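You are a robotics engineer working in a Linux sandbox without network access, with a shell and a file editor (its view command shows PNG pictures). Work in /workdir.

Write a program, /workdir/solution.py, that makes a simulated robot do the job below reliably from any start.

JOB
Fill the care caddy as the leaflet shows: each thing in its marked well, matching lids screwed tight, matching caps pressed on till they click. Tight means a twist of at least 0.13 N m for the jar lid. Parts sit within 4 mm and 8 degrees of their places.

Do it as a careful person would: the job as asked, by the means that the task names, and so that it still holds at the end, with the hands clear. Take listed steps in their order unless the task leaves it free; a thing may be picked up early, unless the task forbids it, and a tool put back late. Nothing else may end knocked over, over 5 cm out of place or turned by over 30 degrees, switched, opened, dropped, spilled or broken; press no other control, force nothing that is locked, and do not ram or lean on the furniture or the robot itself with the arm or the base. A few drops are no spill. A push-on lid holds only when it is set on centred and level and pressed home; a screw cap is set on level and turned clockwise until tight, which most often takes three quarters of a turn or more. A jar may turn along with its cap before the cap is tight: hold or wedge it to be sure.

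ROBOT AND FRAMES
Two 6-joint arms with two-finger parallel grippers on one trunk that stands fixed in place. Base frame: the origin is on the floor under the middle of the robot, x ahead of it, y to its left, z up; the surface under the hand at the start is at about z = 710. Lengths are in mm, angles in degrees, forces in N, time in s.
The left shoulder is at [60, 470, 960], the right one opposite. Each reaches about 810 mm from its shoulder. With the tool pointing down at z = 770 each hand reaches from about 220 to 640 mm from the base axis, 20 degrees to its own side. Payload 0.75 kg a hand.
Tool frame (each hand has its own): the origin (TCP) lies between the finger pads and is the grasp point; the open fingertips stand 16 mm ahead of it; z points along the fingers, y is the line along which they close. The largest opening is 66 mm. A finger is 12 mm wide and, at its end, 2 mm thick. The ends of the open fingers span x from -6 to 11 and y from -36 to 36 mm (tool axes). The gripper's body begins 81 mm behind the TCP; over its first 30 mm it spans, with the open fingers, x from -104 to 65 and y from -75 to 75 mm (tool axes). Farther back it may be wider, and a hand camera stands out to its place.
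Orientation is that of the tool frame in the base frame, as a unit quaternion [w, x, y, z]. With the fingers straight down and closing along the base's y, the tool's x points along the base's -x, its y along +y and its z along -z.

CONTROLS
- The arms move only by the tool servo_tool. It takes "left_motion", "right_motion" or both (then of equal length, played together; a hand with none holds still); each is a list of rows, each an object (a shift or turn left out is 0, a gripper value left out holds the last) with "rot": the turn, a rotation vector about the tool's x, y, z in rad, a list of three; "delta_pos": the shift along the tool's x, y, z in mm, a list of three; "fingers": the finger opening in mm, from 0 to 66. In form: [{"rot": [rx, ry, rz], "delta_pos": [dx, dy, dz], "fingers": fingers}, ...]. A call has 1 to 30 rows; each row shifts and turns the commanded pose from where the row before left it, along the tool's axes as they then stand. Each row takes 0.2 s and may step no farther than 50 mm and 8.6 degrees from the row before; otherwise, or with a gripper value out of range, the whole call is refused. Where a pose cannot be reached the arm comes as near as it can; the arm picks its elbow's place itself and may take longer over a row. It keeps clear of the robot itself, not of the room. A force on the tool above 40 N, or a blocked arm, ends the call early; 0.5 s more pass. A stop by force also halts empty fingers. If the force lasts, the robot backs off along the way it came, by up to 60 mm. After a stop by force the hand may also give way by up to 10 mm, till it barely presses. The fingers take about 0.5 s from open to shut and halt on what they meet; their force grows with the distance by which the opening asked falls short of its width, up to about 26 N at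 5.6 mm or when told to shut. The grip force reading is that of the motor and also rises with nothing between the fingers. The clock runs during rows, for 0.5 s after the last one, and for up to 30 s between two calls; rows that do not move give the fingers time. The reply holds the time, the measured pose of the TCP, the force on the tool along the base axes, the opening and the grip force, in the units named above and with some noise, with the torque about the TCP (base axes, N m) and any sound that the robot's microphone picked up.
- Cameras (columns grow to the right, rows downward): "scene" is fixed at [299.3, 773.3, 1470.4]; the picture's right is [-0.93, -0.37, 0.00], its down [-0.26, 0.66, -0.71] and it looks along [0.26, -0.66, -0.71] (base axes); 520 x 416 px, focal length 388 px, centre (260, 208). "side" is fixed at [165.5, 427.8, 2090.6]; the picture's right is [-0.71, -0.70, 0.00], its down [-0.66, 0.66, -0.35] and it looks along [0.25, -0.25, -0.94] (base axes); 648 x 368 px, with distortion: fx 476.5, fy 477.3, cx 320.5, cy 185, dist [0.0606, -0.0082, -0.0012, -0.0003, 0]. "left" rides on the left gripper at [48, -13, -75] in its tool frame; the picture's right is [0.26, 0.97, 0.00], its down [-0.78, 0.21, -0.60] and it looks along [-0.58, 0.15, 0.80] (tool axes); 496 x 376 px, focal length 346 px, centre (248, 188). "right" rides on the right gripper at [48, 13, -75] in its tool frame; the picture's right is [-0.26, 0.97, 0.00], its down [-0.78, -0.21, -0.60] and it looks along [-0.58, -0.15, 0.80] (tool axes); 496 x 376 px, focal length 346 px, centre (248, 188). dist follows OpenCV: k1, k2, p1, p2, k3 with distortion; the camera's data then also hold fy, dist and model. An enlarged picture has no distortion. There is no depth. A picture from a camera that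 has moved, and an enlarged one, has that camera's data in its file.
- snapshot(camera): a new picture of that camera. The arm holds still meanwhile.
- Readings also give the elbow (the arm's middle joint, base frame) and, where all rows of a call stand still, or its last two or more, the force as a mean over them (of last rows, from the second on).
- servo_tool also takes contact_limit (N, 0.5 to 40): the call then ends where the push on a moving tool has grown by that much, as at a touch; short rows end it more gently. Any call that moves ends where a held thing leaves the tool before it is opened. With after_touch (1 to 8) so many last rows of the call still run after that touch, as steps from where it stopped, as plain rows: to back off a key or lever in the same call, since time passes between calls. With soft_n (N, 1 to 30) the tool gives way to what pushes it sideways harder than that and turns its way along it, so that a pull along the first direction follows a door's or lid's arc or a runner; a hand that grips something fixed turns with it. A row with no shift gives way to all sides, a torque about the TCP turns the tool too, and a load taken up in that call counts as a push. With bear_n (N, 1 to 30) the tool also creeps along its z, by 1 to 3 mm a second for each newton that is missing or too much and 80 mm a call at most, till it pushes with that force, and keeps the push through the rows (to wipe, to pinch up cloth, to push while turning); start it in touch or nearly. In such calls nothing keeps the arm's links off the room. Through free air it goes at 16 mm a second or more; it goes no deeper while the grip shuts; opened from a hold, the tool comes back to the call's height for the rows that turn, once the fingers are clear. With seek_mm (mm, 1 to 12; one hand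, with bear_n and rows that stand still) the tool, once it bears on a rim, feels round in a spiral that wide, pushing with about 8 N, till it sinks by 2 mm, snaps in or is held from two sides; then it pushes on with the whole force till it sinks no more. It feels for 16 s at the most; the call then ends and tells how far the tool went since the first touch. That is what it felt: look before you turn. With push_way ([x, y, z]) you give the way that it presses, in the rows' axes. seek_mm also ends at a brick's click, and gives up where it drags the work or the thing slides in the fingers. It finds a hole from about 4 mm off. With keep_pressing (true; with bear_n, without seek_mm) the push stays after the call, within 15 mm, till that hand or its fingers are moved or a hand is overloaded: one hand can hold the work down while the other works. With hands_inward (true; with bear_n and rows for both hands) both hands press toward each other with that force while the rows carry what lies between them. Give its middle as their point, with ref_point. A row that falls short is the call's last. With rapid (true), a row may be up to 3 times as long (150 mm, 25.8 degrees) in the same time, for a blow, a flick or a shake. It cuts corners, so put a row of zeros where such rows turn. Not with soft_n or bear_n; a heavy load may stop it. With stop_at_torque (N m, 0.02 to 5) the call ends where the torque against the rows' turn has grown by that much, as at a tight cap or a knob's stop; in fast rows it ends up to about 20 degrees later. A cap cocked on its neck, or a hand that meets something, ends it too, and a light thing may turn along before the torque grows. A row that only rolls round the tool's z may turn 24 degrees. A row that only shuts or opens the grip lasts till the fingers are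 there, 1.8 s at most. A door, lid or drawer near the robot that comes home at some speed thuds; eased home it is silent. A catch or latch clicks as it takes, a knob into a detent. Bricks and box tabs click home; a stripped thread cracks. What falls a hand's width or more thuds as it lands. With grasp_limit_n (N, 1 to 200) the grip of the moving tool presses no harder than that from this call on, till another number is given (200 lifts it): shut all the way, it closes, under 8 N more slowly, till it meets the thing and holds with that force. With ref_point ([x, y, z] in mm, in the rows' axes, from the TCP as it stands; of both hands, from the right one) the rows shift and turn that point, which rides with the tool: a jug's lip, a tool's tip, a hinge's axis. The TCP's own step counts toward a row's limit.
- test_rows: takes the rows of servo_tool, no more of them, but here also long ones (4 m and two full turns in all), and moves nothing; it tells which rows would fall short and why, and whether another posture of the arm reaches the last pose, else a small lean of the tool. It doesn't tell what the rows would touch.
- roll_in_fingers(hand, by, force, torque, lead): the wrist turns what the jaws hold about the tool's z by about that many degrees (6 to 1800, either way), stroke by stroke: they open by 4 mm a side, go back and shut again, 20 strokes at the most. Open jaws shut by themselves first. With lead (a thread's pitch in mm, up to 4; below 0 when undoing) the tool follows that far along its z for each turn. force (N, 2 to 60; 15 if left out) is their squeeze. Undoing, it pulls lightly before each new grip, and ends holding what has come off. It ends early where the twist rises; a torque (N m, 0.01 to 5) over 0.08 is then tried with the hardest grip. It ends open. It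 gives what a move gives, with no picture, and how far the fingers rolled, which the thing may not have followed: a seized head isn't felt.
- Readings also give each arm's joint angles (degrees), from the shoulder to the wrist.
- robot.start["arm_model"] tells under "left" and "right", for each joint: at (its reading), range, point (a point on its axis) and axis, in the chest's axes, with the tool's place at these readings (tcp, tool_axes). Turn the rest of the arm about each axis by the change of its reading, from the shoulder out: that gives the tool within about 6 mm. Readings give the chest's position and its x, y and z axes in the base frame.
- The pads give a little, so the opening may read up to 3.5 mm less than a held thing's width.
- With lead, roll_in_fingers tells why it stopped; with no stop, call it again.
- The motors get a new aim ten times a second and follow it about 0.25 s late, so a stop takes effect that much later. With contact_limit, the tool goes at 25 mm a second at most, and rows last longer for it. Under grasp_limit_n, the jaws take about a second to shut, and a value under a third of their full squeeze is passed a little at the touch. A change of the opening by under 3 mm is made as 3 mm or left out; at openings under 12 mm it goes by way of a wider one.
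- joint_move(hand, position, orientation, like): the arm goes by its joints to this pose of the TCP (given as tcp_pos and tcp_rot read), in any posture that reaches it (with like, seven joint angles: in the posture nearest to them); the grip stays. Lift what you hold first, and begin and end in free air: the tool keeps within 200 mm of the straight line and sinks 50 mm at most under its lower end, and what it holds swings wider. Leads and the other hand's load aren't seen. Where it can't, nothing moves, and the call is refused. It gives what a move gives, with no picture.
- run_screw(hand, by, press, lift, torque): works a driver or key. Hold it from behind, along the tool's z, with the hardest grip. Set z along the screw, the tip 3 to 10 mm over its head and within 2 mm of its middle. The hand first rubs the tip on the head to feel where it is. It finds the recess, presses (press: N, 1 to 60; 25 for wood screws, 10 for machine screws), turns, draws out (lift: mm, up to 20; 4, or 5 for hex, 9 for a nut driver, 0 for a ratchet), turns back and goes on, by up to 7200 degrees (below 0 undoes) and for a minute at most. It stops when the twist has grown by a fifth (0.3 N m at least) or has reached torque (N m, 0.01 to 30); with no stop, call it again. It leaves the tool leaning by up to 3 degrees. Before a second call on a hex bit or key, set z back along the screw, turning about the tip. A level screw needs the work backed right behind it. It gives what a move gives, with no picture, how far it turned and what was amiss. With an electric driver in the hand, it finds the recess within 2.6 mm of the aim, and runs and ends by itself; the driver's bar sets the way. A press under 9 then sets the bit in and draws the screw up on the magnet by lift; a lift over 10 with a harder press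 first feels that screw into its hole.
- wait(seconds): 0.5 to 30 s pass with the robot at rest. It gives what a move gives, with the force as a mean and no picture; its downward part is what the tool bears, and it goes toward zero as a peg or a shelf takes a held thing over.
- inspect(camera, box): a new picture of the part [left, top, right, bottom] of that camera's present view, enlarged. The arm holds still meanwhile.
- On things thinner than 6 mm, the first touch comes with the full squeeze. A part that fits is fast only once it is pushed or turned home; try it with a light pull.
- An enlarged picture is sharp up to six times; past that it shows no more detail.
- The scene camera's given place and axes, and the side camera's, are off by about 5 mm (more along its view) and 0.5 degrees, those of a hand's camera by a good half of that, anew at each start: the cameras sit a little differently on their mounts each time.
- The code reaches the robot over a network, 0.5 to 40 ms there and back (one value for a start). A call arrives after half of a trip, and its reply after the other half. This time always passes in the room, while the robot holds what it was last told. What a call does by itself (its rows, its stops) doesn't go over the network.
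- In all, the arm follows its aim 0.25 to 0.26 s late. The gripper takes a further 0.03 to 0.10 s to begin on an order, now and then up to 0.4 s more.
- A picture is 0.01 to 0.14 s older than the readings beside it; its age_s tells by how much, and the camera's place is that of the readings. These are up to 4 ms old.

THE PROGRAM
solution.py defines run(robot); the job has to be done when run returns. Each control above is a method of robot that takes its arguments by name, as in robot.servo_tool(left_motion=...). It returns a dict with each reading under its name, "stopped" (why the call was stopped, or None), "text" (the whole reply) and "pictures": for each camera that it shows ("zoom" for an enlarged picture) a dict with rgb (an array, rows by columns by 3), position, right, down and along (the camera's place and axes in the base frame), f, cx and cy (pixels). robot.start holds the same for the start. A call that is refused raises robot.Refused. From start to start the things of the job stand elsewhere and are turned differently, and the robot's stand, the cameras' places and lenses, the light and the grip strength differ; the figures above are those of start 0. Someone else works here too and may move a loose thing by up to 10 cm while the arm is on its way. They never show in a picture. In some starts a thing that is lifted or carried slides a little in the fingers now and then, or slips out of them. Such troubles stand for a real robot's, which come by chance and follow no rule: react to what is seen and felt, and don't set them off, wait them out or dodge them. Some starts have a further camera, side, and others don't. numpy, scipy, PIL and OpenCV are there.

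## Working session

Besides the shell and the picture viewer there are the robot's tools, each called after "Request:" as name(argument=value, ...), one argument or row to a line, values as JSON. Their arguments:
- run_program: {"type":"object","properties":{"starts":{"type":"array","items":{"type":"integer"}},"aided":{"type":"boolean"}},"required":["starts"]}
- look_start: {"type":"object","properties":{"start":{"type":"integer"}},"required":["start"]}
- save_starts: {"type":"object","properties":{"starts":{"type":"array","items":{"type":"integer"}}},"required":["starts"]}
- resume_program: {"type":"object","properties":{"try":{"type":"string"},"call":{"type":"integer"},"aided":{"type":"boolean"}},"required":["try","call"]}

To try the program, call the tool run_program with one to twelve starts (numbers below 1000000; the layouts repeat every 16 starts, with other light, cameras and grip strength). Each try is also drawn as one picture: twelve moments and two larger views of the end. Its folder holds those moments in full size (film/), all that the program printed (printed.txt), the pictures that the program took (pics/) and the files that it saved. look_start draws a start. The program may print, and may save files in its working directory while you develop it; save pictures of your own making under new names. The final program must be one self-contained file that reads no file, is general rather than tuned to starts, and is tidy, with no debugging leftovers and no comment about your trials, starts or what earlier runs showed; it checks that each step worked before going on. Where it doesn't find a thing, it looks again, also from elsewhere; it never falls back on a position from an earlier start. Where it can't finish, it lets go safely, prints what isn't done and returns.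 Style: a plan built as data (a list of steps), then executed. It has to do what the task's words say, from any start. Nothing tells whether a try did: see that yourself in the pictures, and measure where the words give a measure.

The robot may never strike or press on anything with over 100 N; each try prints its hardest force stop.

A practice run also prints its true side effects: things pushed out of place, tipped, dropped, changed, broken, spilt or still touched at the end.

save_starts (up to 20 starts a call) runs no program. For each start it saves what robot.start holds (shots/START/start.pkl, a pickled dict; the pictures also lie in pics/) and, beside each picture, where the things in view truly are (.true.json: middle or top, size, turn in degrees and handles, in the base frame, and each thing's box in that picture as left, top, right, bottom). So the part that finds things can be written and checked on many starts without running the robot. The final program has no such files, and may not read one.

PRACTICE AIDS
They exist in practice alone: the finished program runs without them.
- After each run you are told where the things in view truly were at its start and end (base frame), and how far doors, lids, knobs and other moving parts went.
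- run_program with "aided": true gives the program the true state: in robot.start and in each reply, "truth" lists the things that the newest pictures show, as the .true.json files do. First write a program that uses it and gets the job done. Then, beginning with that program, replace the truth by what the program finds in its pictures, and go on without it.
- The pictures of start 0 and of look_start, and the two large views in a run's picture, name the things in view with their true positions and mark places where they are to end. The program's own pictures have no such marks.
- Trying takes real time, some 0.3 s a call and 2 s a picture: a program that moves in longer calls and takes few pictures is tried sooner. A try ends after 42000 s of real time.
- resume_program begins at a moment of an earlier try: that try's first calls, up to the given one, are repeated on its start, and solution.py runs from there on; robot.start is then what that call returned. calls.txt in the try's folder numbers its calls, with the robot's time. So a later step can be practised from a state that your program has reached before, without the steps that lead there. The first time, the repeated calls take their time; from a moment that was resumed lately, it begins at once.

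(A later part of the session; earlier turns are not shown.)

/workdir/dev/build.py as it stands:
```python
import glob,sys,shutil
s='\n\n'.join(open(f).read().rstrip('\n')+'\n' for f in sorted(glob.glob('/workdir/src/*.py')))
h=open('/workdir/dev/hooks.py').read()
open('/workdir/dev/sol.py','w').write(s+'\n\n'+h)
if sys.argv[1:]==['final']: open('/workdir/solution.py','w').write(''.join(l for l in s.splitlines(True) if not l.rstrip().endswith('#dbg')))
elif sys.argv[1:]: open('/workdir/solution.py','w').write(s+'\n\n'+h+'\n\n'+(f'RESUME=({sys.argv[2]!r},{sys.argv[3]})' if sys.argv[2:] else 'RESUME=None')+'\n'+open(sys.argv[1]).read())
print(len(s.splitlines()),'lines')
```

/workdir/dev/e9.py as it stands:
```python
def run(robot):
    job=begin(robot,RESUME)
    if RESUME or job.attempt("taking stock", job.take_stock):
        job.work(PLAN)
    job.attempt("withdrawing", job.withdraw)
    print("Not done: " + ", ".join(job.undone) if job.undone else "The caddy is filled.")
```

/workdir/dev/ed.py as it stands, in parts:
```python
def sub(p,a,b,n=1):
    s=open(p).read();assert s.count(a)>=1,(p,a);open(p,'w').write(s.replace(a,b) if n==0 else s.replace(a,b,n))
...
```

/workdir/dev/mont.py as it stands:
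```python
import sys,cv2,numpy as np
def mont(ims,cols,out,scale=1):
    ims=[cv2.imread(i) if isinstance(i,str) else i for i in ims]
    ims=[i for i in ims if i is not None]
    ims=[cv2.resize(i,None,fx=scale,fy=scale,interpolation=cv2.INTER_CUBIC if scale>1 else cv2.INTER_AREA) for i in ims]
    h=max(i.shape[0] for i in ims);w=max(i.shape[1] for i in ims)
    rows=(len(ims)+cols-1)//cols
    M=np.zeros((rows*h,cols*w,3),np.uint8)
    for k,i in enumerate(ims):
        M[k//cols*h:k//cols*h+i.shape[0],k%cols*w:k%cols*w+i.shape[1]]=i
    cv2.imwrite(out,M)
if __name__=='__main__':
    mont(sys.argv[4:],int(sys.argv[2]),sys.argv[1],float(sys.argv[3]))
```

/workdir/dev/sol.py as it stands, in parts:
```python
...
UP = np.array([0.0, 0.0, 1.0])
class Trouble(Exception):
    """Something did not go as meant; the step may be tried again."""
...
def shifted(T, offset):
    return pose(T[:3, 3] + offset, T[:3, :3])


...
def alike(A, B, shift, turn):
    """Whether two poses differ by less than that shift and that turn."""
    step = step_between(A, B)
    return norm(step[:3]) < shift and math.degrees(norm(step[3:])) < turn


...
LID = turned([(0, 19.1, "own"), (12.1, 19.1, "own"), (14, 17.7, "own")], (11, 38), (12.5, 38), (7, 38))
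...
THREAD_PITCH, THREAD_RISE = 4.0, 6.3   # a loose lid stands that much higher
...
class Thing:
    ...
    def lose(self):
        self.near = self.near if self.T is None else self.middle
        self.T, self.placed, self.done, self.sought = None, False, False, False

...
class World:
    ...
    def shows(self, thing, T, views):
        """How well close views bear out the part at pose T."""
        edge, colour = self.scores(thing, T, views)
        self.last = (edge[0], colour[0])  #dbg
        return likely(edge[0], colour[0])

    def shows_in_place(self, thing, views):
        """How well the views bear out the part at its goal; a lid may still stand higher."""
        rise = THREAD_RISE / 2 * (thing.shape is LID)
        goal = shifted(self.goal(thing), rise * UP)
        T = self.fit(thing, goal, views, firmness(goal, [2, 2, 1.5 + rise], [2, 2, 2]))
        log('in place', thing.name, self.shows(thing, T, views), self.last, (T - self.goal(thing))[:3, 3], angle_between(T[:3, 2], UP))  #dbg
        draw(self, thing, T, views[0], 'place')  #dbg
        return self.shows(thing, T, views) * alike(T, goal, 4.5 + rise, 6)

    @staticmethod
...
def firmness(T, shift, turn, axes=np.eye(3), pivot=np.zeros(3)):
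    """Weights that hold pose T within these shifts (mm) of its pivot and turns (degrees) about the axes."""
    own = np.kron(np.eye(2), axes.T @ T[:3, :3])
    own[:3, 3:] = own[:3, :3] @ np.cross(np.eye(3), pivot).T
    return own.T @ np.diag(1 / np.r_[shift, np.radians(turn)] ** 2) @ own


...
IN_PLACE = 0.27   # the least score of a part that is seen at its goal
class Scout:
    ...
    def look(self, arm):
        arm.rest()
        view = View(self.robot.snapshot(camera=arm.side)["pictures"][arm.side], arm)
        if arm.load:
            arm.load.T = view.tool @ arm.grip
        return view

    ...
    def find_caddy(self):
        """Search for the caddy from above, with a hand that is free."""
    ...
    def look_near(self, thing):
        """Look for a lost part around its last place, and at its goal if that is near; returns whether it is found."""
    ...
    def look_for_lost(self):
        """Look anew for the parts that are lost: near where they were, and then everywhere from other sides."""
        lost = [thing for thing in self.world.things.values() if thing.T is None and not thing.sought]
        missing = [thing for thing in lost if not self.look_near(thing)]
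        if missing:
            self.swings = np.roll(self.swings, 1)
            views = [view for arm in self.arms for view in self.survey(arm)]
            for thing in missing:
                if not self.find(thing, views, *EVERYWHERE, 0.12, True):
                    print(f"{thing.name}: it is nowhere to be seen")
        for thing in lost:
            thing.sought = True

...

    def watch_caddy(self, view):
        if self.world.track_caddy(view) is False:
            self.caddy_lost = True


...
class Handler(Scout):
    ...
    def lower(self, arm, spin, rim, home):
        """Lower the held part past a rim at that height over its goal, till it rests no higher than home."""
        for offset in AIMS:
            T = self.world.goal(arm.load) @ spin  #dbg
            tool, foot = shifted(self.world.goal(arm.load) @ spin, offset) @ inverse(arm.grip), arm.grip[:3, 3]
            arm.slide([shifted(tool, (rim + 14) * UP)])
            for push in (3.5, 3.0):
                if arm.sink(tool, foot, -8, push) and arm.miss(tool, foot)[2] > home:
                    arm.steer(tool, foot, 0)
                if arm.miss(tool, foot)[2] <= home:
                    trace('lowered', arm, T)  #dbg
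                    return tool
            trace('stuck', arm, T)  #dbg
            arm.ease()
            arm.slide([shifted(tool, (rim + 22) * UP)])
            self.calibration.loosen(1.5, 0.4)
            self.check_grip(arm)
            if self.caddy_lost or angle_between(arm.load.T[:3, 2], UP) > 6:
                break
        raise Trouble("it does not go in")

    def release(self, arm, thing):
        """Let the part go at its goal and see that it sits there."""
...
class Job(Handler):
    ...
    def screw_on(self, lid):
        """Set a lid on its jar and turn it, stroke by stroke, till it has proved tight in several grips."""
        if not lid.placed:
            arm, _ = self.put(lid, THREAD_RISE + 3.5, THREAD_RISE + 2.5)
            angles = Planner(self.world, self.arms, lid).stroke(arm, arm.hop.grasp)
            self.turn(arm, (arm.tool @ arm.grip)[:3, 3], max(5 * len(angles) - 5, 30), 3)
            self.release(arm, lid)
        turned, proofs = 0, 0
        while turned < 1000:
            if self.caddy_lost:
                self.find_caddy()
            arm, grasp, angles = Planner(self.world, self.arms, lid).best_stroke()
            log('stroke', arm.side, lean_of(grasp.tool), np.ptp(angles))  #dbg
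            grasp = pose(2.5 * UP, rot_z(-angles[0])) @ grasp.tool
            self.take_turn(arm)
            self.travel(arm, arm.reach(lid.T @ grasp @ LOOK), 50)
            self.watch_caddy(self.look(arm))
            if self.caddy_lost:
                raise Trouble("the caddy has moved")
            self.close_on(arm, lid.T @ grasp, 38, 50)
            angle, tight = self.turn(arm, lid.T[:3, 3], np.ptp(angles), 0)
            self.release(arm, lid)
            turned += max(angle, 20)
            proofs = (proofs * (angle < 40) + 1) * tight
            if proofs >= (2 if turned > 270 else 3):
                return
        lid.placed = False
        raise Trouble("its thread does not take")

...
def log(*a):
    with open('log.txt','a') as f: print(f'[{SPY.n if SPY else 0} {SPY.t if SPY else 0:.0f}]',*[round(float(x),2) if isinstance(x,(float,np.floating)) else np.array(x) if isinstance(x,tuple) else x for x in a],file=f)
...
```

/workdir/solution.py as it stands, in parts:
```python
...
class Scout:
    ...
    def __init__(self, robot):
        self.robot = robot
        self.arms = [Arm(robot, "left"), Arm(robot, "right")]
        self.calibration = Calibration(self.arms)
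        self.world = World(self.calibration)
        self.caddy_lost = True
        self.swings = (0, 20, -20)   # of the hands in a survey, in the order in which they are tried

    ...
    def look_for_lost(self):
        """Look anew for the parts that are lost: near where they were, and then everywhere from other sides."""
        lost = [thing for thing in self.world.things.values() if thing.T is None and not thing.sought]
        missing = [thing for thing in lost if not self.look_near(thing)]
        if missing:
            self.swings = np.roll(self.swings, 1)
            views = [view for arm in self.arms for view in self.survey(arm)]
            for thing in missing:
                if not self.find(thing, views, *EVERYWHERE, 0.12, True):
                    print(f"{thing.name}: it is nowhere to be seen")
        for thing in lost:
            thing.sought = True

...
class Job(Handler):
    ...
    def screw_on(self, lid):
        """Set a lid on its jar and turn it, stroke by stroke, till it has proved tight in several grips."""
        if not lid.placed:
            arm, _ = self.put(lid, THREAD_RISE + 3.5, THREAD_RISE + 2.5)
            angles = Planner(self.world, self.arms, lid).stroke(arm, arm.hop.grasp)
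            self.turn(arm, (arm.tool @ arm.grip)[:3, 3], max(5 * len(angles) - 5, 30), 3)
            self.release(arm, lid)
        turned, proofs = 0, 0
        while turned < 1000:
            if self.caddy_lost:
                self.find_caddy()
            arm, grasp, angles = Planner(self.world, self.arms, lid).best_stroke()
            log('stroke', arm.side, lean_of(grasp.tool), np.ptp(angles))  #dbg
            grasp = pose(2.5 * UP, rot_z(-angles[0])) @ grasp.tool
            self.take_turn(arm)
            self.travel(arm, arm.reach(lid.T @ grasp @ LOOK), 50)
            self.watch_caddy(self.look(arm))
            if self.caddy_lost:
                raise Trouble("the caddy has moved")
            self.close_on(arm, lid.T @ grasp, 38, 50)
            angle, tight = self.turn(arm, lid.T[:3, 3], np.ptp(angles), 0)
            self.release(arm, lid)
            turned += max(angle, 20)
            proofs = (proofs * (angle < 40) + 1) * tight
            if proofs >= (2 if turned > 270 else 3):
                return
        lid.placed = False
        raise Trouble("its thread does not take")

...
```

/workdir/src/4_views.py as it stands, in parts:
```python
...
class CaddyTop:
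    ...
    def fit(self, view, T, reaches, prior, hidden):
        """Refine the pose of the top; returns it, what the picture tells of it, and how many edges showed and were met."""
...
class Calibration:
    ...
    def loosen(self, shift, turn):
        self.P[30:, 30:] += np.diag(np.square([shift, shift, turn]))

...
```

```bash
cd /workdir && python3 dev/mont.py v/a.png 3 1 runs/029_start105/d/1276_found.jpg runs/029_start28/d/0904_found.jpg runs/029_start105/film/11_2049s.png runs/029_start105/d/0229_found.jpg  runs/029_start105/film/00_0s.png runs/029_start28/film/11*.png; sed -n 45,75p runs/029_start105/log.txt | cut -c1-150
```

```text
[137 192] find cleaner bottle 0.42 [484.55 521.4  762.6 ] [-0. -0.  1.]
[137 192] find protector bottle 0.12 None None
[137 192] find freshener bottle 0.33 [514.2  646.85 726.21] [ 0.  1. -0.]
[137 192] find purple jar 0.57 [ 532.72 -157.12  738.1 ] [-0. -0.  1.]
[137 192] find teal jar 0.6 [ 537.2  -221.21  737.79] [0. 0. 1.]
[137 192] find yellow jar 0.59 [536.24 -70.75 738.61] [ 0. -0.  1.]
[137 192] find purple lid 0.69 [218.74  33.17 717.11] [-0.  0.  1.]
[137 192] find teal lid 0.62 [ 349.7  -210.96  719.95] [0.17 0.   0.99]
[137 192] find yellow lid 0.73 [ 434.9  -295.84  716.96] [-0.  0.  1.]
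[137 192] find green cap 0.44 [550.44 511.69 728.55] [-0. -0.  1.]
[137 192] find orange cap 0.62 [521.77 454.67 728.79] [-0. -0.  1.]
[137 192] find pink cap 0.5 [638.83 134.63 728.18] [-0.36  0.    0.93]
[137 192] find red dauber 0.59 [ 598.84 -225.53  755.09] [ 0. -0.  1.]
[137 192] find blue dauber 0.53 [ 623.2  -109.5   755.15] [ 0. -0.  1.]
[137 192] find medium brush 0.57 [376.83 505.38 735.29] [0. 0. 1.]
[137 192] find soft brush 0.68 [432.28 384.05 735.4 ] [-0. -0.  1.]
[137 192] find suede eraser 0.56 [ 429.6  -160.12  734.83] [-0. -0.  1.]
[137 192] find white dauber 0.54 [ 598.71 -170.66  755.5 ] [-0. -0.  1.]
[137 192] find stiff brush 0.21 [306.76 418.9  723.21] [-0. -1. -0.]
[137 192] find black dauber 0.3 [598.21 -60.62 754.9 ] [-0.  0.  1.]
[137 192] travel right 0 0 11
[138 226] travel left 0 0 11
[141 231]    caddy True 0 [966.   864.     2.16] [492.02 139.96 -88.01]
[141 231] travel left 0 0 11
[144 235]    caddy True 0 [1160.   1029.      0.27] [492.02 139.94 -88.01]
[144 235] travel left 0 0 11
[147 238]    caddy True 0 [1072.    946.      1.11] [492.07 139.84 -88.03]
[147 238] leaning 0.22 0.21
[147 238] find protector bottle 0.22 None None
[147 238] travel left 0 0 11
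[150 252]    caddy True 0 [555.   527.     0.37] [492.07 139.82 -88.03]
```

View /workdir/v/a.png

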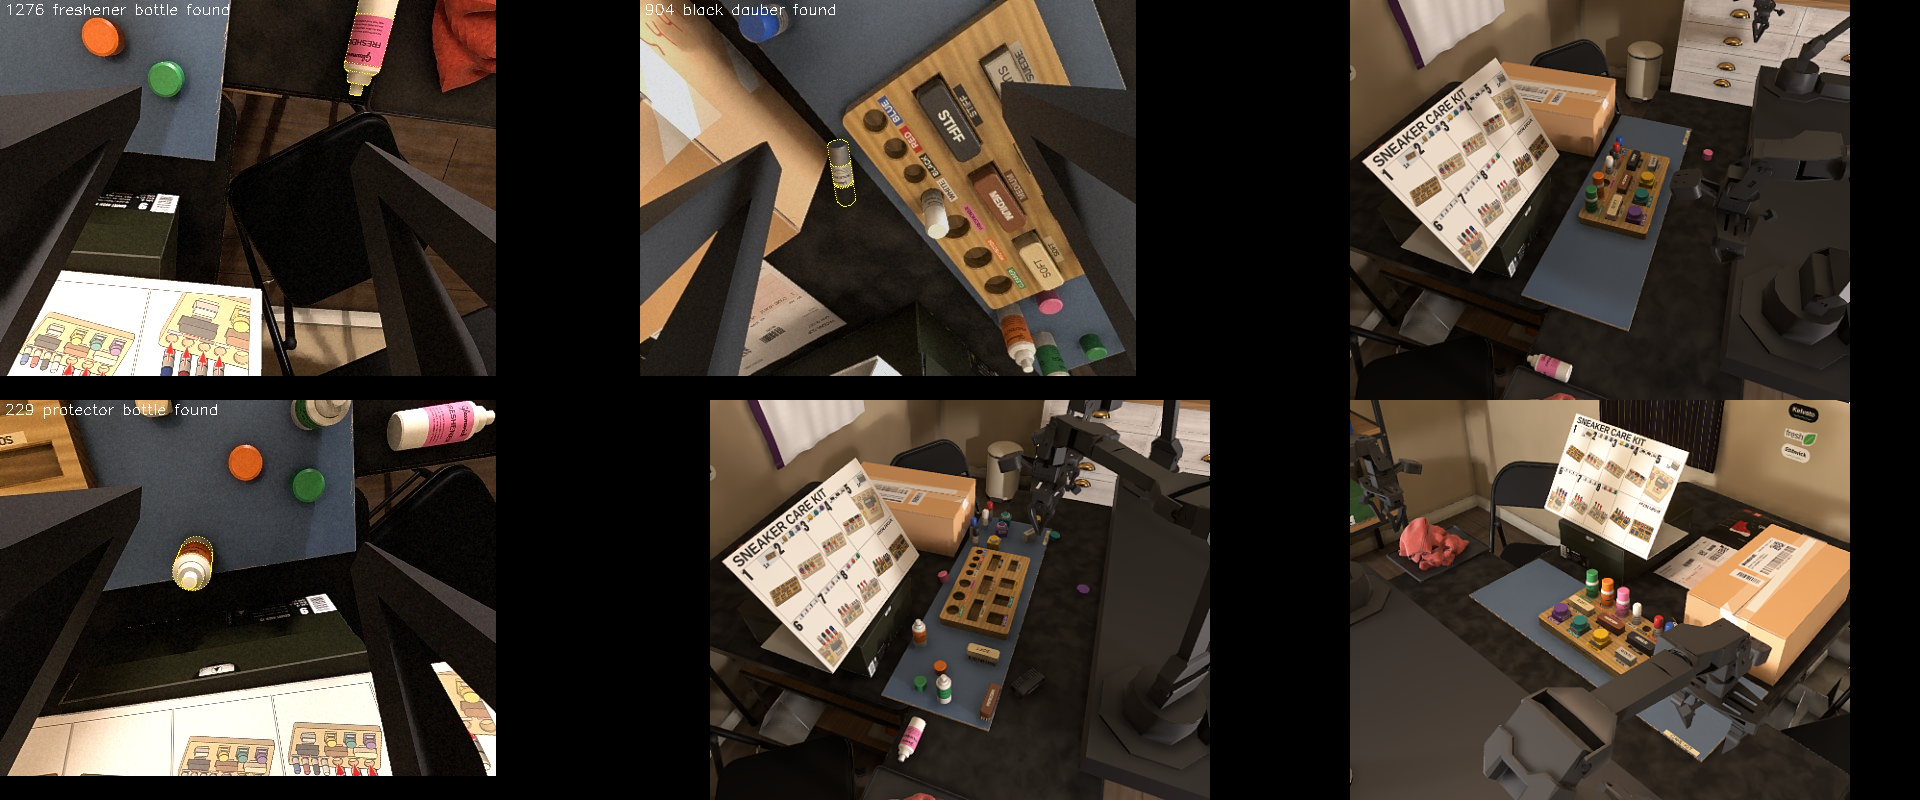

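```bash
cd /workdir && cp -r src /tmp/src_029 && cat dev/ed.py && cat > /tmp/e.py <<'E'
import sys; sys.path.insert(0,'/workdir/dev')
from ed import *
sub(W,'''        """How well the views bear out the part at its goal; a lid may still stand higher."""
        rise = THREAD_RISE / 2 * (thing.shape is LID)
        goal = shifted(self.goal(thing), rise * UP)
        T = self.fit(thing, goal, views, firmness(goal, [2, 2, 1.5 + rise], [2, 2, 2]))
''','''        """How well the views bear out the part at its goal; a lid may still stand higher."""
        rise = THREAD_RISE / 2 * (thing.shape is LID)
        goal = shifted(self.goal(thing), rise * UP)
        T = self.fit(thing, goal, views, firmness(goal, [2, 2, 1.5 + rise], [2, 2, 2]))
        score = self.shows(thing, T, views)
''')
sub(W,'''        return self.shows(thing, T, views) * alike(T, goal, 4.5 + rise, 6)
''','''        if thing.shape is LID and self.shows_open_jar(thing, views) > 0.8 * score:
            return 0.0
        return score * alike(T, goal, 4.5 + rise, 6)

    def shows_open_jar(self, lid, views):
        """How well the views bear out the lid's jar without it."""
        jar, T, lid.T = self.things[lid.host], lid.T, None
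        score = self.shows(jar, self.goal(jar), views)
        log('   open jar', score)  #dbg
        lid.T = T
        return score
''')
sub(J,'''        self.calibration.loosen(1.5, 0.4)
        view = self.look(arm)
        self.watch_caddy(view)
        if self.world.shows_in_place(thing, [view]) < IN_PLACE:
            thing.lose()
            raise Trouble("it does not sit in its place")
''','''        self.calibration.loosen(1.5, 0.4)
        self.confirm_in_place(thing, self.look(arm))
''')
sub(J,'''            self.watch_caddy(self.look(arm))
            if self.caddy_lost:
                raise Trouble("the caddy has moved")
''','''            self.confirm_in_place(lid, self.look(arm))
            if self.caddy_lost:
                raise Trouble("the caddy has moved")
''')
sub(J,'THREAD_RISE + 3.5, THREAD_RISE + 2.5)','THREAD_RISE + 3.5, THREAD_RISE)')
sub(L,'''    def watch_caddy(self, view):''','''    def confirm_in_place(self, thing, view):
        """See that a part sits at its goal, or else count it as lost."""
        self.watch_caddy(view)
        if self.world.shows_in_place(thing, [view]) < IN_PLACE:
            thing.lose()
            raise Trouble("it does not sit in its place")

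    def watch_caddy(self, view):''')
sub(L,'''        missing = [thing for thing in lost if not self.look_near(thing)]
''','''        if lost and self.caddy_lost:
            self.find_caddy()
        missing = [thing for thing in lost if not self.look_near(thing)]
''')
E
python3 /tmp/e.py && python3 dev/build.py dev/e9.py && cat src/4_views.py
```

```text
def sub(p,a,b,n=1):
    s=open(p).read();assert s.count(a)>=1,(p,a);open(p,'w').write(s.replace(a,b) if n==0 else s.replace(a,b,n))
def between(p,a,b,new):
    s=open(p).read();i=s.index(a);j=s.index(b,i) if b else len(s);open(p,'w').write(s[:i]+new+s[j:])
G,S,A,V,W,P,L,J=[f'/workdir/src/{n}.py' for n in '1_geometry 2_shapes 3_arm 4_views 5_world 6_plan 7_looking 8_job'.split()]
2165 lines
# ---------------------------------------------------------------- pictures

def log_colour(rgb):
    """Red against green, blue against green, and brightness; exposure shifts only the last."""
    L = np.log(np.asarray(rgb, np.float32) + 10)
    return np.stack([L[..., 0] - L[..., 1], L[..., 2] - L[..., 1], L.mean(-1)], -1)


def sample(image, pixels, nearest=False):
    """Values of an image at an array of pixels; zero outside it."""
    flat = np.asarray(pixels, np.float32).reshape(-1, 2)
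    rows = -(-len(flat) // 1024)
    grid = np.resize(flat, (max(rows, 1), 1024, 2)) if len(flat) > 1024 else flat[None]
    if not len(flat):
        return np.zeros(pixels.shape[:-1] + image.shape[2:], image.dtype)
    values = cv2.remap(image, grid, None, cv2.INTER_NEAREST if nearest else cv2.INTER_LINEAR)
    return values.reshape(-1, *image.shape[2:])[:len(flat)].reshape(pixels.shape[:-1] + image.shape[2:])


class View:
    """A picture from a hand's camera, which stands where the arm's calibration puts it."""

    def __init__(self, picture, arm):
        self.raw, self.f = picture["rgb"], picture["f"]
        self.centre = np.array([picture["cx"], picture["cy"]]) - 0.5
        self.arm, self.q, self.width = arm, arm.q, arm.width
        self.develop()
        self.place()

    def develop(self):
        self.rgb, self.paints = cv2.transform(self.raw, np.diag(self.arm.gain)), {}

    def place(self):
        self.tool = self.arm.tool_at(self.q)
        self.T = self.tool @ self.arm.mount
        self.eye = self.T[:3, 3]
        self.clear = np.ones(self.rgb.shape[:2], np.uint8)
        for side in (-1, 1):
            corners = finger_corners(self.width, side, 1.5).reshape(-1, 4, 3)
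            for pair in zip(corners, corners[1:]):
                self.blot(self.clear, apply(self.tool, np.concatenate(pair)))

    def blot(self, mask, points, value=0):
        """Paint the convex hull of the points into a mask."""
        P = apply(inverse(self.T), points)
        if (P[:, 2] > 2).any():
            pixels = P[:, :2] / np.maximum(P[:, 2:], 2) * self.f + self.centre
            cv2.fillConvexPoly(mask, cv2.convexHull(np.int32(np.round(np.clip(pixels, -2e4, 2e4)))), value)

    def project(self, points):
        P = apply(inverse(self.T), points)
        return np.where(P[..., 2:] > 5, P[..., :2] / np.maximum(P[..., 2:], 5) * self.f + self.centre, -1e4)

    def sees(self, points):
        return sample(self.clear, self.project(points), True) > 0

    def across(self, points, ways):
        """Pixels of points on edges that run along ways, and the edges' normals in the picture."""
        pixels = self.project(points)
        along = unit(self.project(points + 0.1 * ways) - pixels)
        return pixels, along[..., ::-1] * [1, -1]

    def slopes(self, T, points, normals):
        """How the points of a body move along their normals in the picture as T is nudged."""
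        M = inverse(self.T) @ T
        P = apply(M, points)
        pull = np.c_[normals, -np.sum(normals * P[:, :2], 1) / P[:, 2]] * self.f / P[:, 2:] @ M[:3, :3]
        return np.c_[pull, np.cross(points, pull)]

    def from_above(self, image, T, scale, half):
        """The plane z = 0 of frame T drawn flat, x to the right and y upward, scale pixels to the mm."""
        K = np.array([[self.f, 0, self.centre[0]], [0, self.f, self.centre[1]], [0, 0, 1]])
        plane = (inverse(self.T) @ T)[:3][:, [0, 1, 3]] @ [[1 / scale, 0, -half[0]], [0, -1 / scale, half[1]], [0, 0, 1]]
        size = int(2 * half[0] * scale), int(2 * half[1] * scale)
        flat = cv2.warpPerspective(image, K @ plane, size, flags=cv2.INTER_LINEAR | cv2.WARP_INVERSE_MAP)
        flat[plane[2, 0] * np.arange(size[0]) + plane[2, 1] * np.arange(size[1])[:, None] + plane[2, 2] < 5] = 0
        return flat

    @cached_property
    def grain(self):
        """The direction of edges, as the cosine and sine of twice their normal's angle, and their strength; all times 1000."""
        L = cv2.GaussianBlur(np.log(self.rgb + np.float32(20)), (0, 0), 0.8)
        gx, gy = cv2.Sobel(L, cv2.CV_32F, 1, 0, scale=1 / 8), cv2.Sobel(L, cv2.CV_32F, 0, 1, scale=1 / 8)
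        xx, xy, yy = (gx * gx).mean(2), (gx * gy).mean(2), (gy * gy).mean(2)
        G = np.stack([xx - yy, 2 * xy, xx + yy], -1) / (xx + yy + 0.025 ** 2)[..., None]
        return np.int16(1000 * cv2.GaussianBlur(G, (0, 0), 1.0))

    @cached_property
    def standout(self):
        """How much each pixel differs from its wider surroundings, from 0 to 255."""
        around = cv2.resize(cv2.medianBlur(cv2.pyrDown(self.rgb), 55), self.rgb.shape[1::-1])
        difference = (log_colour(cv2.blur(self.rgb, (3, 3))) - log_colour(around)) * np.float32([2, 2, 1])
        return np.uint8(255 * np.clip(norm(difference) / 0.25 - 0.3, 0, 1))

    def likeness(self, paint):
        """How much each pixel looks like the paint, from 0 to 255; a shine may bleach it, and a channel may be clipped."""
        if paint not in self.paints:
            red, blue, brightness, spread = PAINTS[paint]
            rgb, ratios = np.float32(cv2.blur(self.rgb, (3, 3))), np.exp([red, 0, blue])
            clipped = rgb > 247 * np.minimum(self.arm.gain, 1)
            glare = clipped.any(-1)
            due = ((rgb[glare] + 10) / ratios).max(-1, keepdims=True) * ratios - 10
            rgb[glare] = np.where(clipped[glare], due, rgb[glare])
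            L = log_colour(rgb)
            tint, seen = np.float32([red, blue]) - NEUTRAL, L[..., :2] - NEUTRAL
            share = np.clip(seen @ tint / (tint @ tint + 1e-3), 0.65, 1.25)
            off = norm(seen - share[..., None] * tint) / (0.07 + 0.08 * norm(tint))
            dim = np.maximum(np.abs(L[..., 2] - brightness) - spread, 0) / 0.15
            likeness = np.uint8(255 * np.exp(-0.5 * (off ** 2 + dim ** 2)))
            self.paints = {name: self.paints[name] for name in ("pale", "dull") if name in self.paints}
            self.paints[paint] = cv2.morphologyEx(likeness, cv2.MORPH_CLOSE, np.ones((7, 7)))   # fills lettering
        return self.paints[paint]


def edge_offsets(view, pixels, normals, reach, contrast=None):
    """Along each normal, the offset to the best edge within reach, and that edge's strength.

    With contrast, an edge counts only as far as the colour changes that way across it.
    """
    s = np.arange(-reach - 2, reach + 2.1, 0.5)
    lines = pixels[:, None] + s[:, None] * normals[:, None]
    side = normals[:, None, ::-1] * [1, -1]
    profile = np.mean([sample(view.rgb, lines + k * side) for k in (-1, 0, 1)], 0)
    slope = gaussian_filter1d(profile, 1.5, 1, order=1)
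    strength = norm(slope) if contrast is None else np.sum(slope * contrast[:, None], 2)
    peak = np.zeros(strength.shape, bool)
    peak[:, 3:-3] = (strength[:, 3:-3] >= strength[:, 2:-4]) & (strength[:, 3:-3] > strength[:, 4:-2])
    k = np.clip(np.argmax(peak * np.sqrt(np.maximum(strength, 0)) * np.exp(-0.5 * (s / reach) ** 2), 1), 1, len(s) - 2)
    i = np.arange(len(k))
    a, b, c = strength[i, k - 1], strength[i, k], strength[i, k + 1]
    offsets = s[k] + 0.25 * np.clip((a - c) / np.minimum(a - 2 * b + c, -1e-6), -1, 1)
    level = profile[i, k].mean(1) + 25
    return offsets, np.where(peak[i, k], b / level, 0)


# ---------------------------------------------------------------- the caddy as a landmark

def loop_points(u, v, a, b, round_off, step=3.0):
    """Points and outward normals along a rectangle (less its corners), or a circle if round_off is None."""
    if round_off is None:
        angles = np.arange(0, 2 * np.pi, step / a)
        N = np.c_[np.cos(angles), np.sin(angles), 0 * angles]
        return N * a + [u, v, 0], N
    P, N = [], []
    for sign in (-1, 1):
        for x in np.linspace(round_off - a, a - round_off, 1 + int(2 * a / step)):
            P.append((u + x, v + sign * b, 0))
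            N.append((0, sign, 0))
        for y in np.linspace(round_off - b, b - round_off, 1 + int(2 * b / step)):
            P.append((u + sign * a, v + y, 0))
            N.append((sign, 0, 0))
    return np.array(P, float), np.array(N, float)


class CaddyTop:
    """The wells, labels and border on the caddy's top, as edges to track and as a picture to search for."""

    HALF = np.array([178, 108])

    def __init__(self):
        drawing = np.full((8 * self.HALF[1], 8 * self.HALF[0], 3), (65, 70, 75), np.uint8)
        loops = []

        def add(kind, u, v, a, b, round_off, inside, outside=WOOD):
            P, N = loop_points(u, v, a, b, round_off)
            loops.append((P, N, np.tile(unit(np.subtract(outside, inside)), (len(P), 1)), np.full(len(P), kind)))
            middle, half = 4 * (self.HALF + [u, -v]), 4 * np.array([a, b])
            if round_off is None:
                cv2.circle(drawing, np.int32(middle), int(half[0]), inside, -1)
            else:
                cv2.rectangle(drawing, np.int32(middle - half), np.int32(middle + half), inside, -1)

        add("border", 0, 0, 168, 98, 14, WOOD, (70, 70, 70))
        for part in PARTS.values():
            if part.well:
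                (u, v), (a, b) = part.well, part.shape.half[:2] + WELL_PLAY
                add("well", u, v, a, b, None if part.shape.round else 3, (90, 60, 28))
                add("label", u, v - b - 7.2, {BOTTLE: 22, DAUBER: 16}.get(part.shape, 23), 4.5, 1.5,
                    LABEL_PAINT[part.colour])
        self.points, self.normals, self.contrast, self.kind = (np.concatenate(x) for x in zip(*loops))
        small = cv2.resize(drawing, None, fx=0.125, fy=0.125, interpolation=cv2.INTER_AREA)
        self.pattern = self.details(small, np.ones(small.shape[:2], np.float32))

    @staticmethod
    def details(rgb, valid):
        F, valid = log_colour(rgb) * np.float32([1, 1, 0.7]), valid.astype(np.float32)
        around = cv2.GaussianBlur(F * valid[..., None], (0, 0), 5) / (cv2.GaussianBlur(valid, (0, 0), 5)[..., None] + 1e-3)
        return np.clip(F - around, -0.4, 0.4) * valid[..., None]

    def search(self, view, T, reach, turns):
        """The pose of the top, within reach of T and turned by one of turns, that best fits the picture."""
        best = (-np.inf, T)
        for turn in turns:
            C = T @ pose(R=rot_z(turn))
            half = self.HALF + reach
            flat = view.from_above(view.rgb, C, 0.5, half)
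            valid = view.from_above(view.clear * 255, C, 0.5, half) > 250
            _, score, _, at = cv2.minMaxLoc(cv2.matchTemplate(self.details(flat, valid), self.pattern, cv2.TM_CCORR))
            if score > best[0]:
                best = (score, C @ pose([2 * at[0] - reach, reach - 2 * at[1], 0]))
        return best

    def edges(self, view, T):
        """The edge points as the eye sees them, and how far each can be trusted."""
        eye = apply(inverse(T), view.eye)
        toward = np.sum((eye - self.points) * self.normals, 1)
        well, P = self.kind == "well", self.points.copy()
        P[well] += np.where(toward[well, None] > eye[2], WELL_BEVEL * self.normals[well], -WELL_BEVEL * UP)
        return P, np.where(well, 0.3, 1.0) * ((self.kind != "border") | (toward < 0))

    def fit(self, view, T, reaches, prior, hidden):
        """Refine the pose of the top; returns it, what the picture tells of it, and how many edges showed and were met."""
        start, zoom = T, view.f / 346
        points, trust = self.edges(view, T)
        use = (trust > 0) & view.sees(apply(T, points))
        use[use] = ~hidden(apply(T, points[use]))
        if use.sum() < 25:
            return T, np.zeros((6, 6)), 0, 0
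        points, trust, out, contrast = points[use], trust[use], self.normals[use], self.contrast[use]
        for reach in reaches:
            pixels, normals = view.across(apply(T, points), np.cross(out, UP) @ T[:3, :3].T)
            normals *= np.sign(np.sum((view.project(apply(T, points + 0.1 * out)) - pixels) * normals, 1))[:, None]
            offsets, strength = edge_offsets(view, pixels, normals, reach * zoom, contrast)
            found = pixels + offsets[:, None] * normals
            for _ in range(3):
                miss = np.sum((found - view.project(apply(T, points))) * normals, 1) / zoom
                weight = trust * (strength > 0.012) / (1 + (5 * miss / reach) ** 2) * 0.5
                J = view.slopes(T, points, normals) / zoom
                H = J.T @ (J * weight[:, None])
                T = nudged(T, np.linalg.solve(H + prior, J.T @ (weight * miss) - prior @ step_between(start, T)))
        met = (np.abs(miss) < 0.8) & (strength > 0.012)
        return T, H, len(met), met.sum()


class Calibration:
    """A Kalman filter over both arms' errors and the caddy's place, fed with views of the caddy."""

    ARM_DOUBT = np.r_[4, 4, 2, 1, 0.6, 0.6, 3, 2, 4, 2.5, 2.5, 2.5, np.radians([0.3] * 3)]
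    MODEL_DOUBT = np.r_[0.3, 0.3, 0.4, np.radians([0.07] * 3)]

    def __init__(self, arms):
        self.arms, self.top = arms, CaddyTop()
        self.place = None   # x, y and yaw of the caddy
        self.P = np.diag(np.r_[self.ARM_DOUBT, self.ARM_DOUBT, 0, 0, 0] ** 2)

    @property
    def caddy(self):
        return pose([*self.place[:2], CADDY_TOP], rot_z(self.place[2]))

    def restart(self, T):
        self.place = np.array([T[0, 3], T[1, 3], heading(T[:3, 0])])
        self.P[30:], self.P[:, 30:] = 0, 0
        self.loosen(25, 6)

    def loosen(self, shift, turn):
        self.P[30:, 30:] += np.diag(np.square([shift, shift, turn]))

    def slopes(self, arm, q):
        """How the caddy's pose as the arm's camera sees it changes with the filter's state, and its own scatter."""
        C, camera = self.caddy, arm.tool_at(q) @ arm.mount
        _, points, axes = arm.chain(q + arm.errors[3:9])
        here, R, degree = C[:3, 3], camera[:3, :3], math.radians(1)
        shift = np.r_[np.eye(3), np.zeros((3, 3))]
        joints = np.r_[np.cross(axes, here - points - arm.errors[:3]).T, axes.T] * degree
        mount = np.c_[shift @ R, np.r_[np.cross(R.T, here - camera[:3, 3]).T, R]]
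        J, first = np.zeros((6, 33)), 15 * self.arms.index(arm)
        J[:, first:first + 15] = -np.c_[shift, joints, mount]
        J[0, 30], J[1, 31], J[5, 32] = 1, 1, degree
        own = np.kron(np.eye(2), C[:3, :3].T)
        scatter = own @ mount * self.MODEL_DOUBT
        return own @ J, scatter @ scatter.T

    def worth(self, arm, q):
        """How much a view of the caddy from there would tell; nothing if it is too slanted."""
        if unit((arm.tool_at(q) @ arm.mount - self.caddy)[:3, 3])[2] < 0.55:
            return 0.0
        J, scatter = self.slopes(arm, q)
        return np.linalg.slogdet(J @ self.P @ J.T + scatter)[1] - np.linalg.slogdet(scatter)[1]

    def update(self, view, hidden):
        """Use a view of the caddy; returns whether it is where it was thought to be, or None if too little shows."""
        J, scatter = self.slopes(view.arm, view.q)
        doubt = J @ self.P @ J.T + scatter
        T, spread = self.caddy, math.sqrt(np.trace(doubt[:2, :2]) + 120 ** 2 * doubt[5, 5])
        if spread > 8:
            T = self.top.search(view, T, 60, range(-12, 13, 2))[1]
        if spread > 3:
            prior, reaches, least = np.linalg.inv(9 * doubt), (14, 10, 8, 6, 4, 3, 2, 2), 150 if spread > 8 else 70
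        else:
            prior, reaches, least = np.linalg.inv(4 * doubt), (6, 4, 3, 2, 2), 30
        T, H, shown, met = self.top.fit(view, T, reaches, prior, hidden)
        self.last = (shown, met)  #dbg
        if met < max(0.6 * shown, least):
            return None if 0.6 * shown < least else False
        noise = np.linalg.inv(H + 1e-3 * prior) + scatter
        start = self.state
        seen = inverse(view.T) @ T
        for _ in range(3):
            J = self.slopes(view.arm, view.q)[0]
            miss = step_between(self.caddy, view.T @ seen) + J @ (self.state - start)
            S = J @ self.P @ J.T + noise
            gain = self.P @ J.T @ np.linalg.inv(S)
            self.state = start + gain @ miss
            view.place()
        surprise = miss @ np.linalg.solve(S, miss)
        self.last = (shown, met, surprise)  #dbg
        if surprise > 40:
            self.state = start
            view.place()
            return False
        self.P = self.P - gain @ S @ gain.T
        return True

    def balance(self, arm, views):
        """Set a camera's gains by the mat, which is the bluer half of what lies around the caddy."""
        ring = apply(self.caddy, loop_points(0, 0, *CADDY.half[:2] + 24, 0)[0] + (MAT - CADDY_TOP) * UP)
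        seen = np.concatenate([sample(cv2.blur(view.raw, (5, 5)), view.project(ring[view.sees(ring)])) for view in views])
        blue = (seen[:, 2] + 5.0) / (seen[:, 0] + 5.0)
        arm.gain = MAT_PAINT / trim_mean(seen[blue >= np.median(blue)], 0.3)
        for view in views:
            view.develop()

    @property
    def state(self):
        return np.r_[self.arms[0].errors, self.arms[1].errors, self.place]

    @state.setter
    def state(self, x):
        self.arms[0].errors, self.arms[1].errors, self.place = x[:15], x[15:30], x[30:]
```

```bash
cd /workdir && grep -c "caddy False" runs/02[0-9]*/log.txt | grep -v ":0"; grep -h "caddy True 25\|caddy True 3 " runs/02[0-9]*/log.txt | wc -l; grep -n "not where it was" runs/02[0-9]*/log.txt | cut -c1-150
```

```text
runs/024_start22/log.txt:1
4
runs/020_start1/log.txt:1184:[1484 1997] TROUBLE orange cap the orange cap is not where it was
runs/020_start7/log.txt:559:[754 1113] TROUBLE medium brush the medium brush is not where it was
runs/021_start17/log.txt:556:[739 1115] TROUBLE soft brush the soft brush is not where it was
runs/024_start19/log.txt:1400:[2043 2435] TROUBLE soft brush the soft brush is not where it was
runs/024_start19/log.txt:1467:[2139 2554] TROUBLE soft brush the soft brush is not where it was
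runs/024_start19/log.txt:1534:[2235 2673] TROUBLE soft brush the soft brush is not where it was
runs/024_start19/log.txt:1601:[2331 2792] TROUBLE soft brush the soft brush is not where it was
runs/024_start19/log.txt:1668:[2427 2911] TROUBLE soft brush the soft brush is not where it was
runs/024_start19/log.txt:1735:[2523 3031] TROUBLE soft brush the soft brush is not where it was
runs/024_start19/log.txt:1819:[2637 3177] TROUBLE stiff brush the stiff brush is not where it was
runs/024_start19/log.txt:2664:[3868 4611] TROUBLE soft brush the soft brush is not where it was
runs/024_start19/log.txt:2731:[3964 4729] TROUBLE soft brush the soft brush is not where it was
runs/024_start19/log.txt:2798:[4060 4847] TROUBLE soft brush the soft brush is not where it was
runs/024_start19/log.txt:2865:[4156 4965] TROUBLE soft brush the soft brush is not where it was
runs/024_start19/log.txt:2932:[4252 5083] TROUBLE soft brush the soft brush is not where it was
runs/024_start19/log.txt:2999:[4348 5201] TROUBLE soft brush the soft brush is not where it was
runs/024_start37/log.txt:559:[740 1130] TROUBLE stiff brush the stiff brush is not where it was
runs/029_start28/log.txt:94:[166 272] TROUBLE purple jar the purple jar is not where it was
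```

```bash
cd /workdir && cat > /tmp/e.py <<'E'
import sys; sys.path.insert(0,'/workdir/dev')
from ed import *
sub(L,'''        self.watch_caddy(view)
        if self.world.shows_in_place(thing, [view]) < IN_PLACE:
''','''        self.watch_caddy(view)
        if self.caddy_lost:
            raise Trouble("the caddy has moved")
        if self.world.shows_in_place(thing, [view]) < IN_PLACE:
''')
sub(J,'''            self.confirm_in_place(lid, self.look(arm))
            if self.caddy_lost:
                raise Trouble("the caddy has moved")
''','''            self.confirm_in_place(lid, self.look(arm))
''')
sub(J,'''        while turned < 1000:
            if self.caddy_lost:
                self.find_caddy()
''','''        while turned < 1000:
''')
sub(L,'''        lost = [thing for thing in self.world.things.values() if thing.T is None and not thing.sought]
        if lost and self.caddy_lost:
            self.find_caddy()
''','''        if self.caddy_lost:
            self.find_caddy()
        lost = [thing for thing in self.world.things.values() if thing.T is None and not thing.sought]
''')
sub(L,'        self.caddy_lost = True\n        self.swings','        self.caddy_lost = False   # it is no longer where it was last seen\n        self.swings')
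sub(L,'"""Look anew for the parts that are lost: near','"""Look anew for what is lost; for parts near')
E
python3 /tmp/e.py && python3 dev/build.py dev/e9.py && grep -n "caddy_lost" src/*.py && python3 dev/names.py solution.py | grep -v "unused local" | head
```

```text
2163 lines
src/7_looking.py:18:        self.caddy_lost = False   # it is no longer where it was last seen
src/7_looking.py:94:        self.caddy_lost = False
src/7_looking.py:179:        if self.caddy_lost:
src/7_looking.py:206:        if self.caddy_lost:
src/7_looking.py:214:            self.caddy_lost = True
src/8_job.py:13:            if self.caddy_lost:
src/8_job.py:116:            if self.caddy_lost:
src/8_job.py:131:            if not self.caddy_lost and alike(grip, arm.grip, 4, 4):
src/8_job.py:177:            if self.caddy_lost or angle_between(arm.load.T[:3, 2], UP) > 6:
src/8_job.py:357:        self.drawn = self.caddy_lost = True
never used: ['__getattr__', 'time']
unknown attrs: ['_replace', 'action', 'cost', 'grasp', 'opening', 'part', 'spin', 'stop']
longest line 217
```

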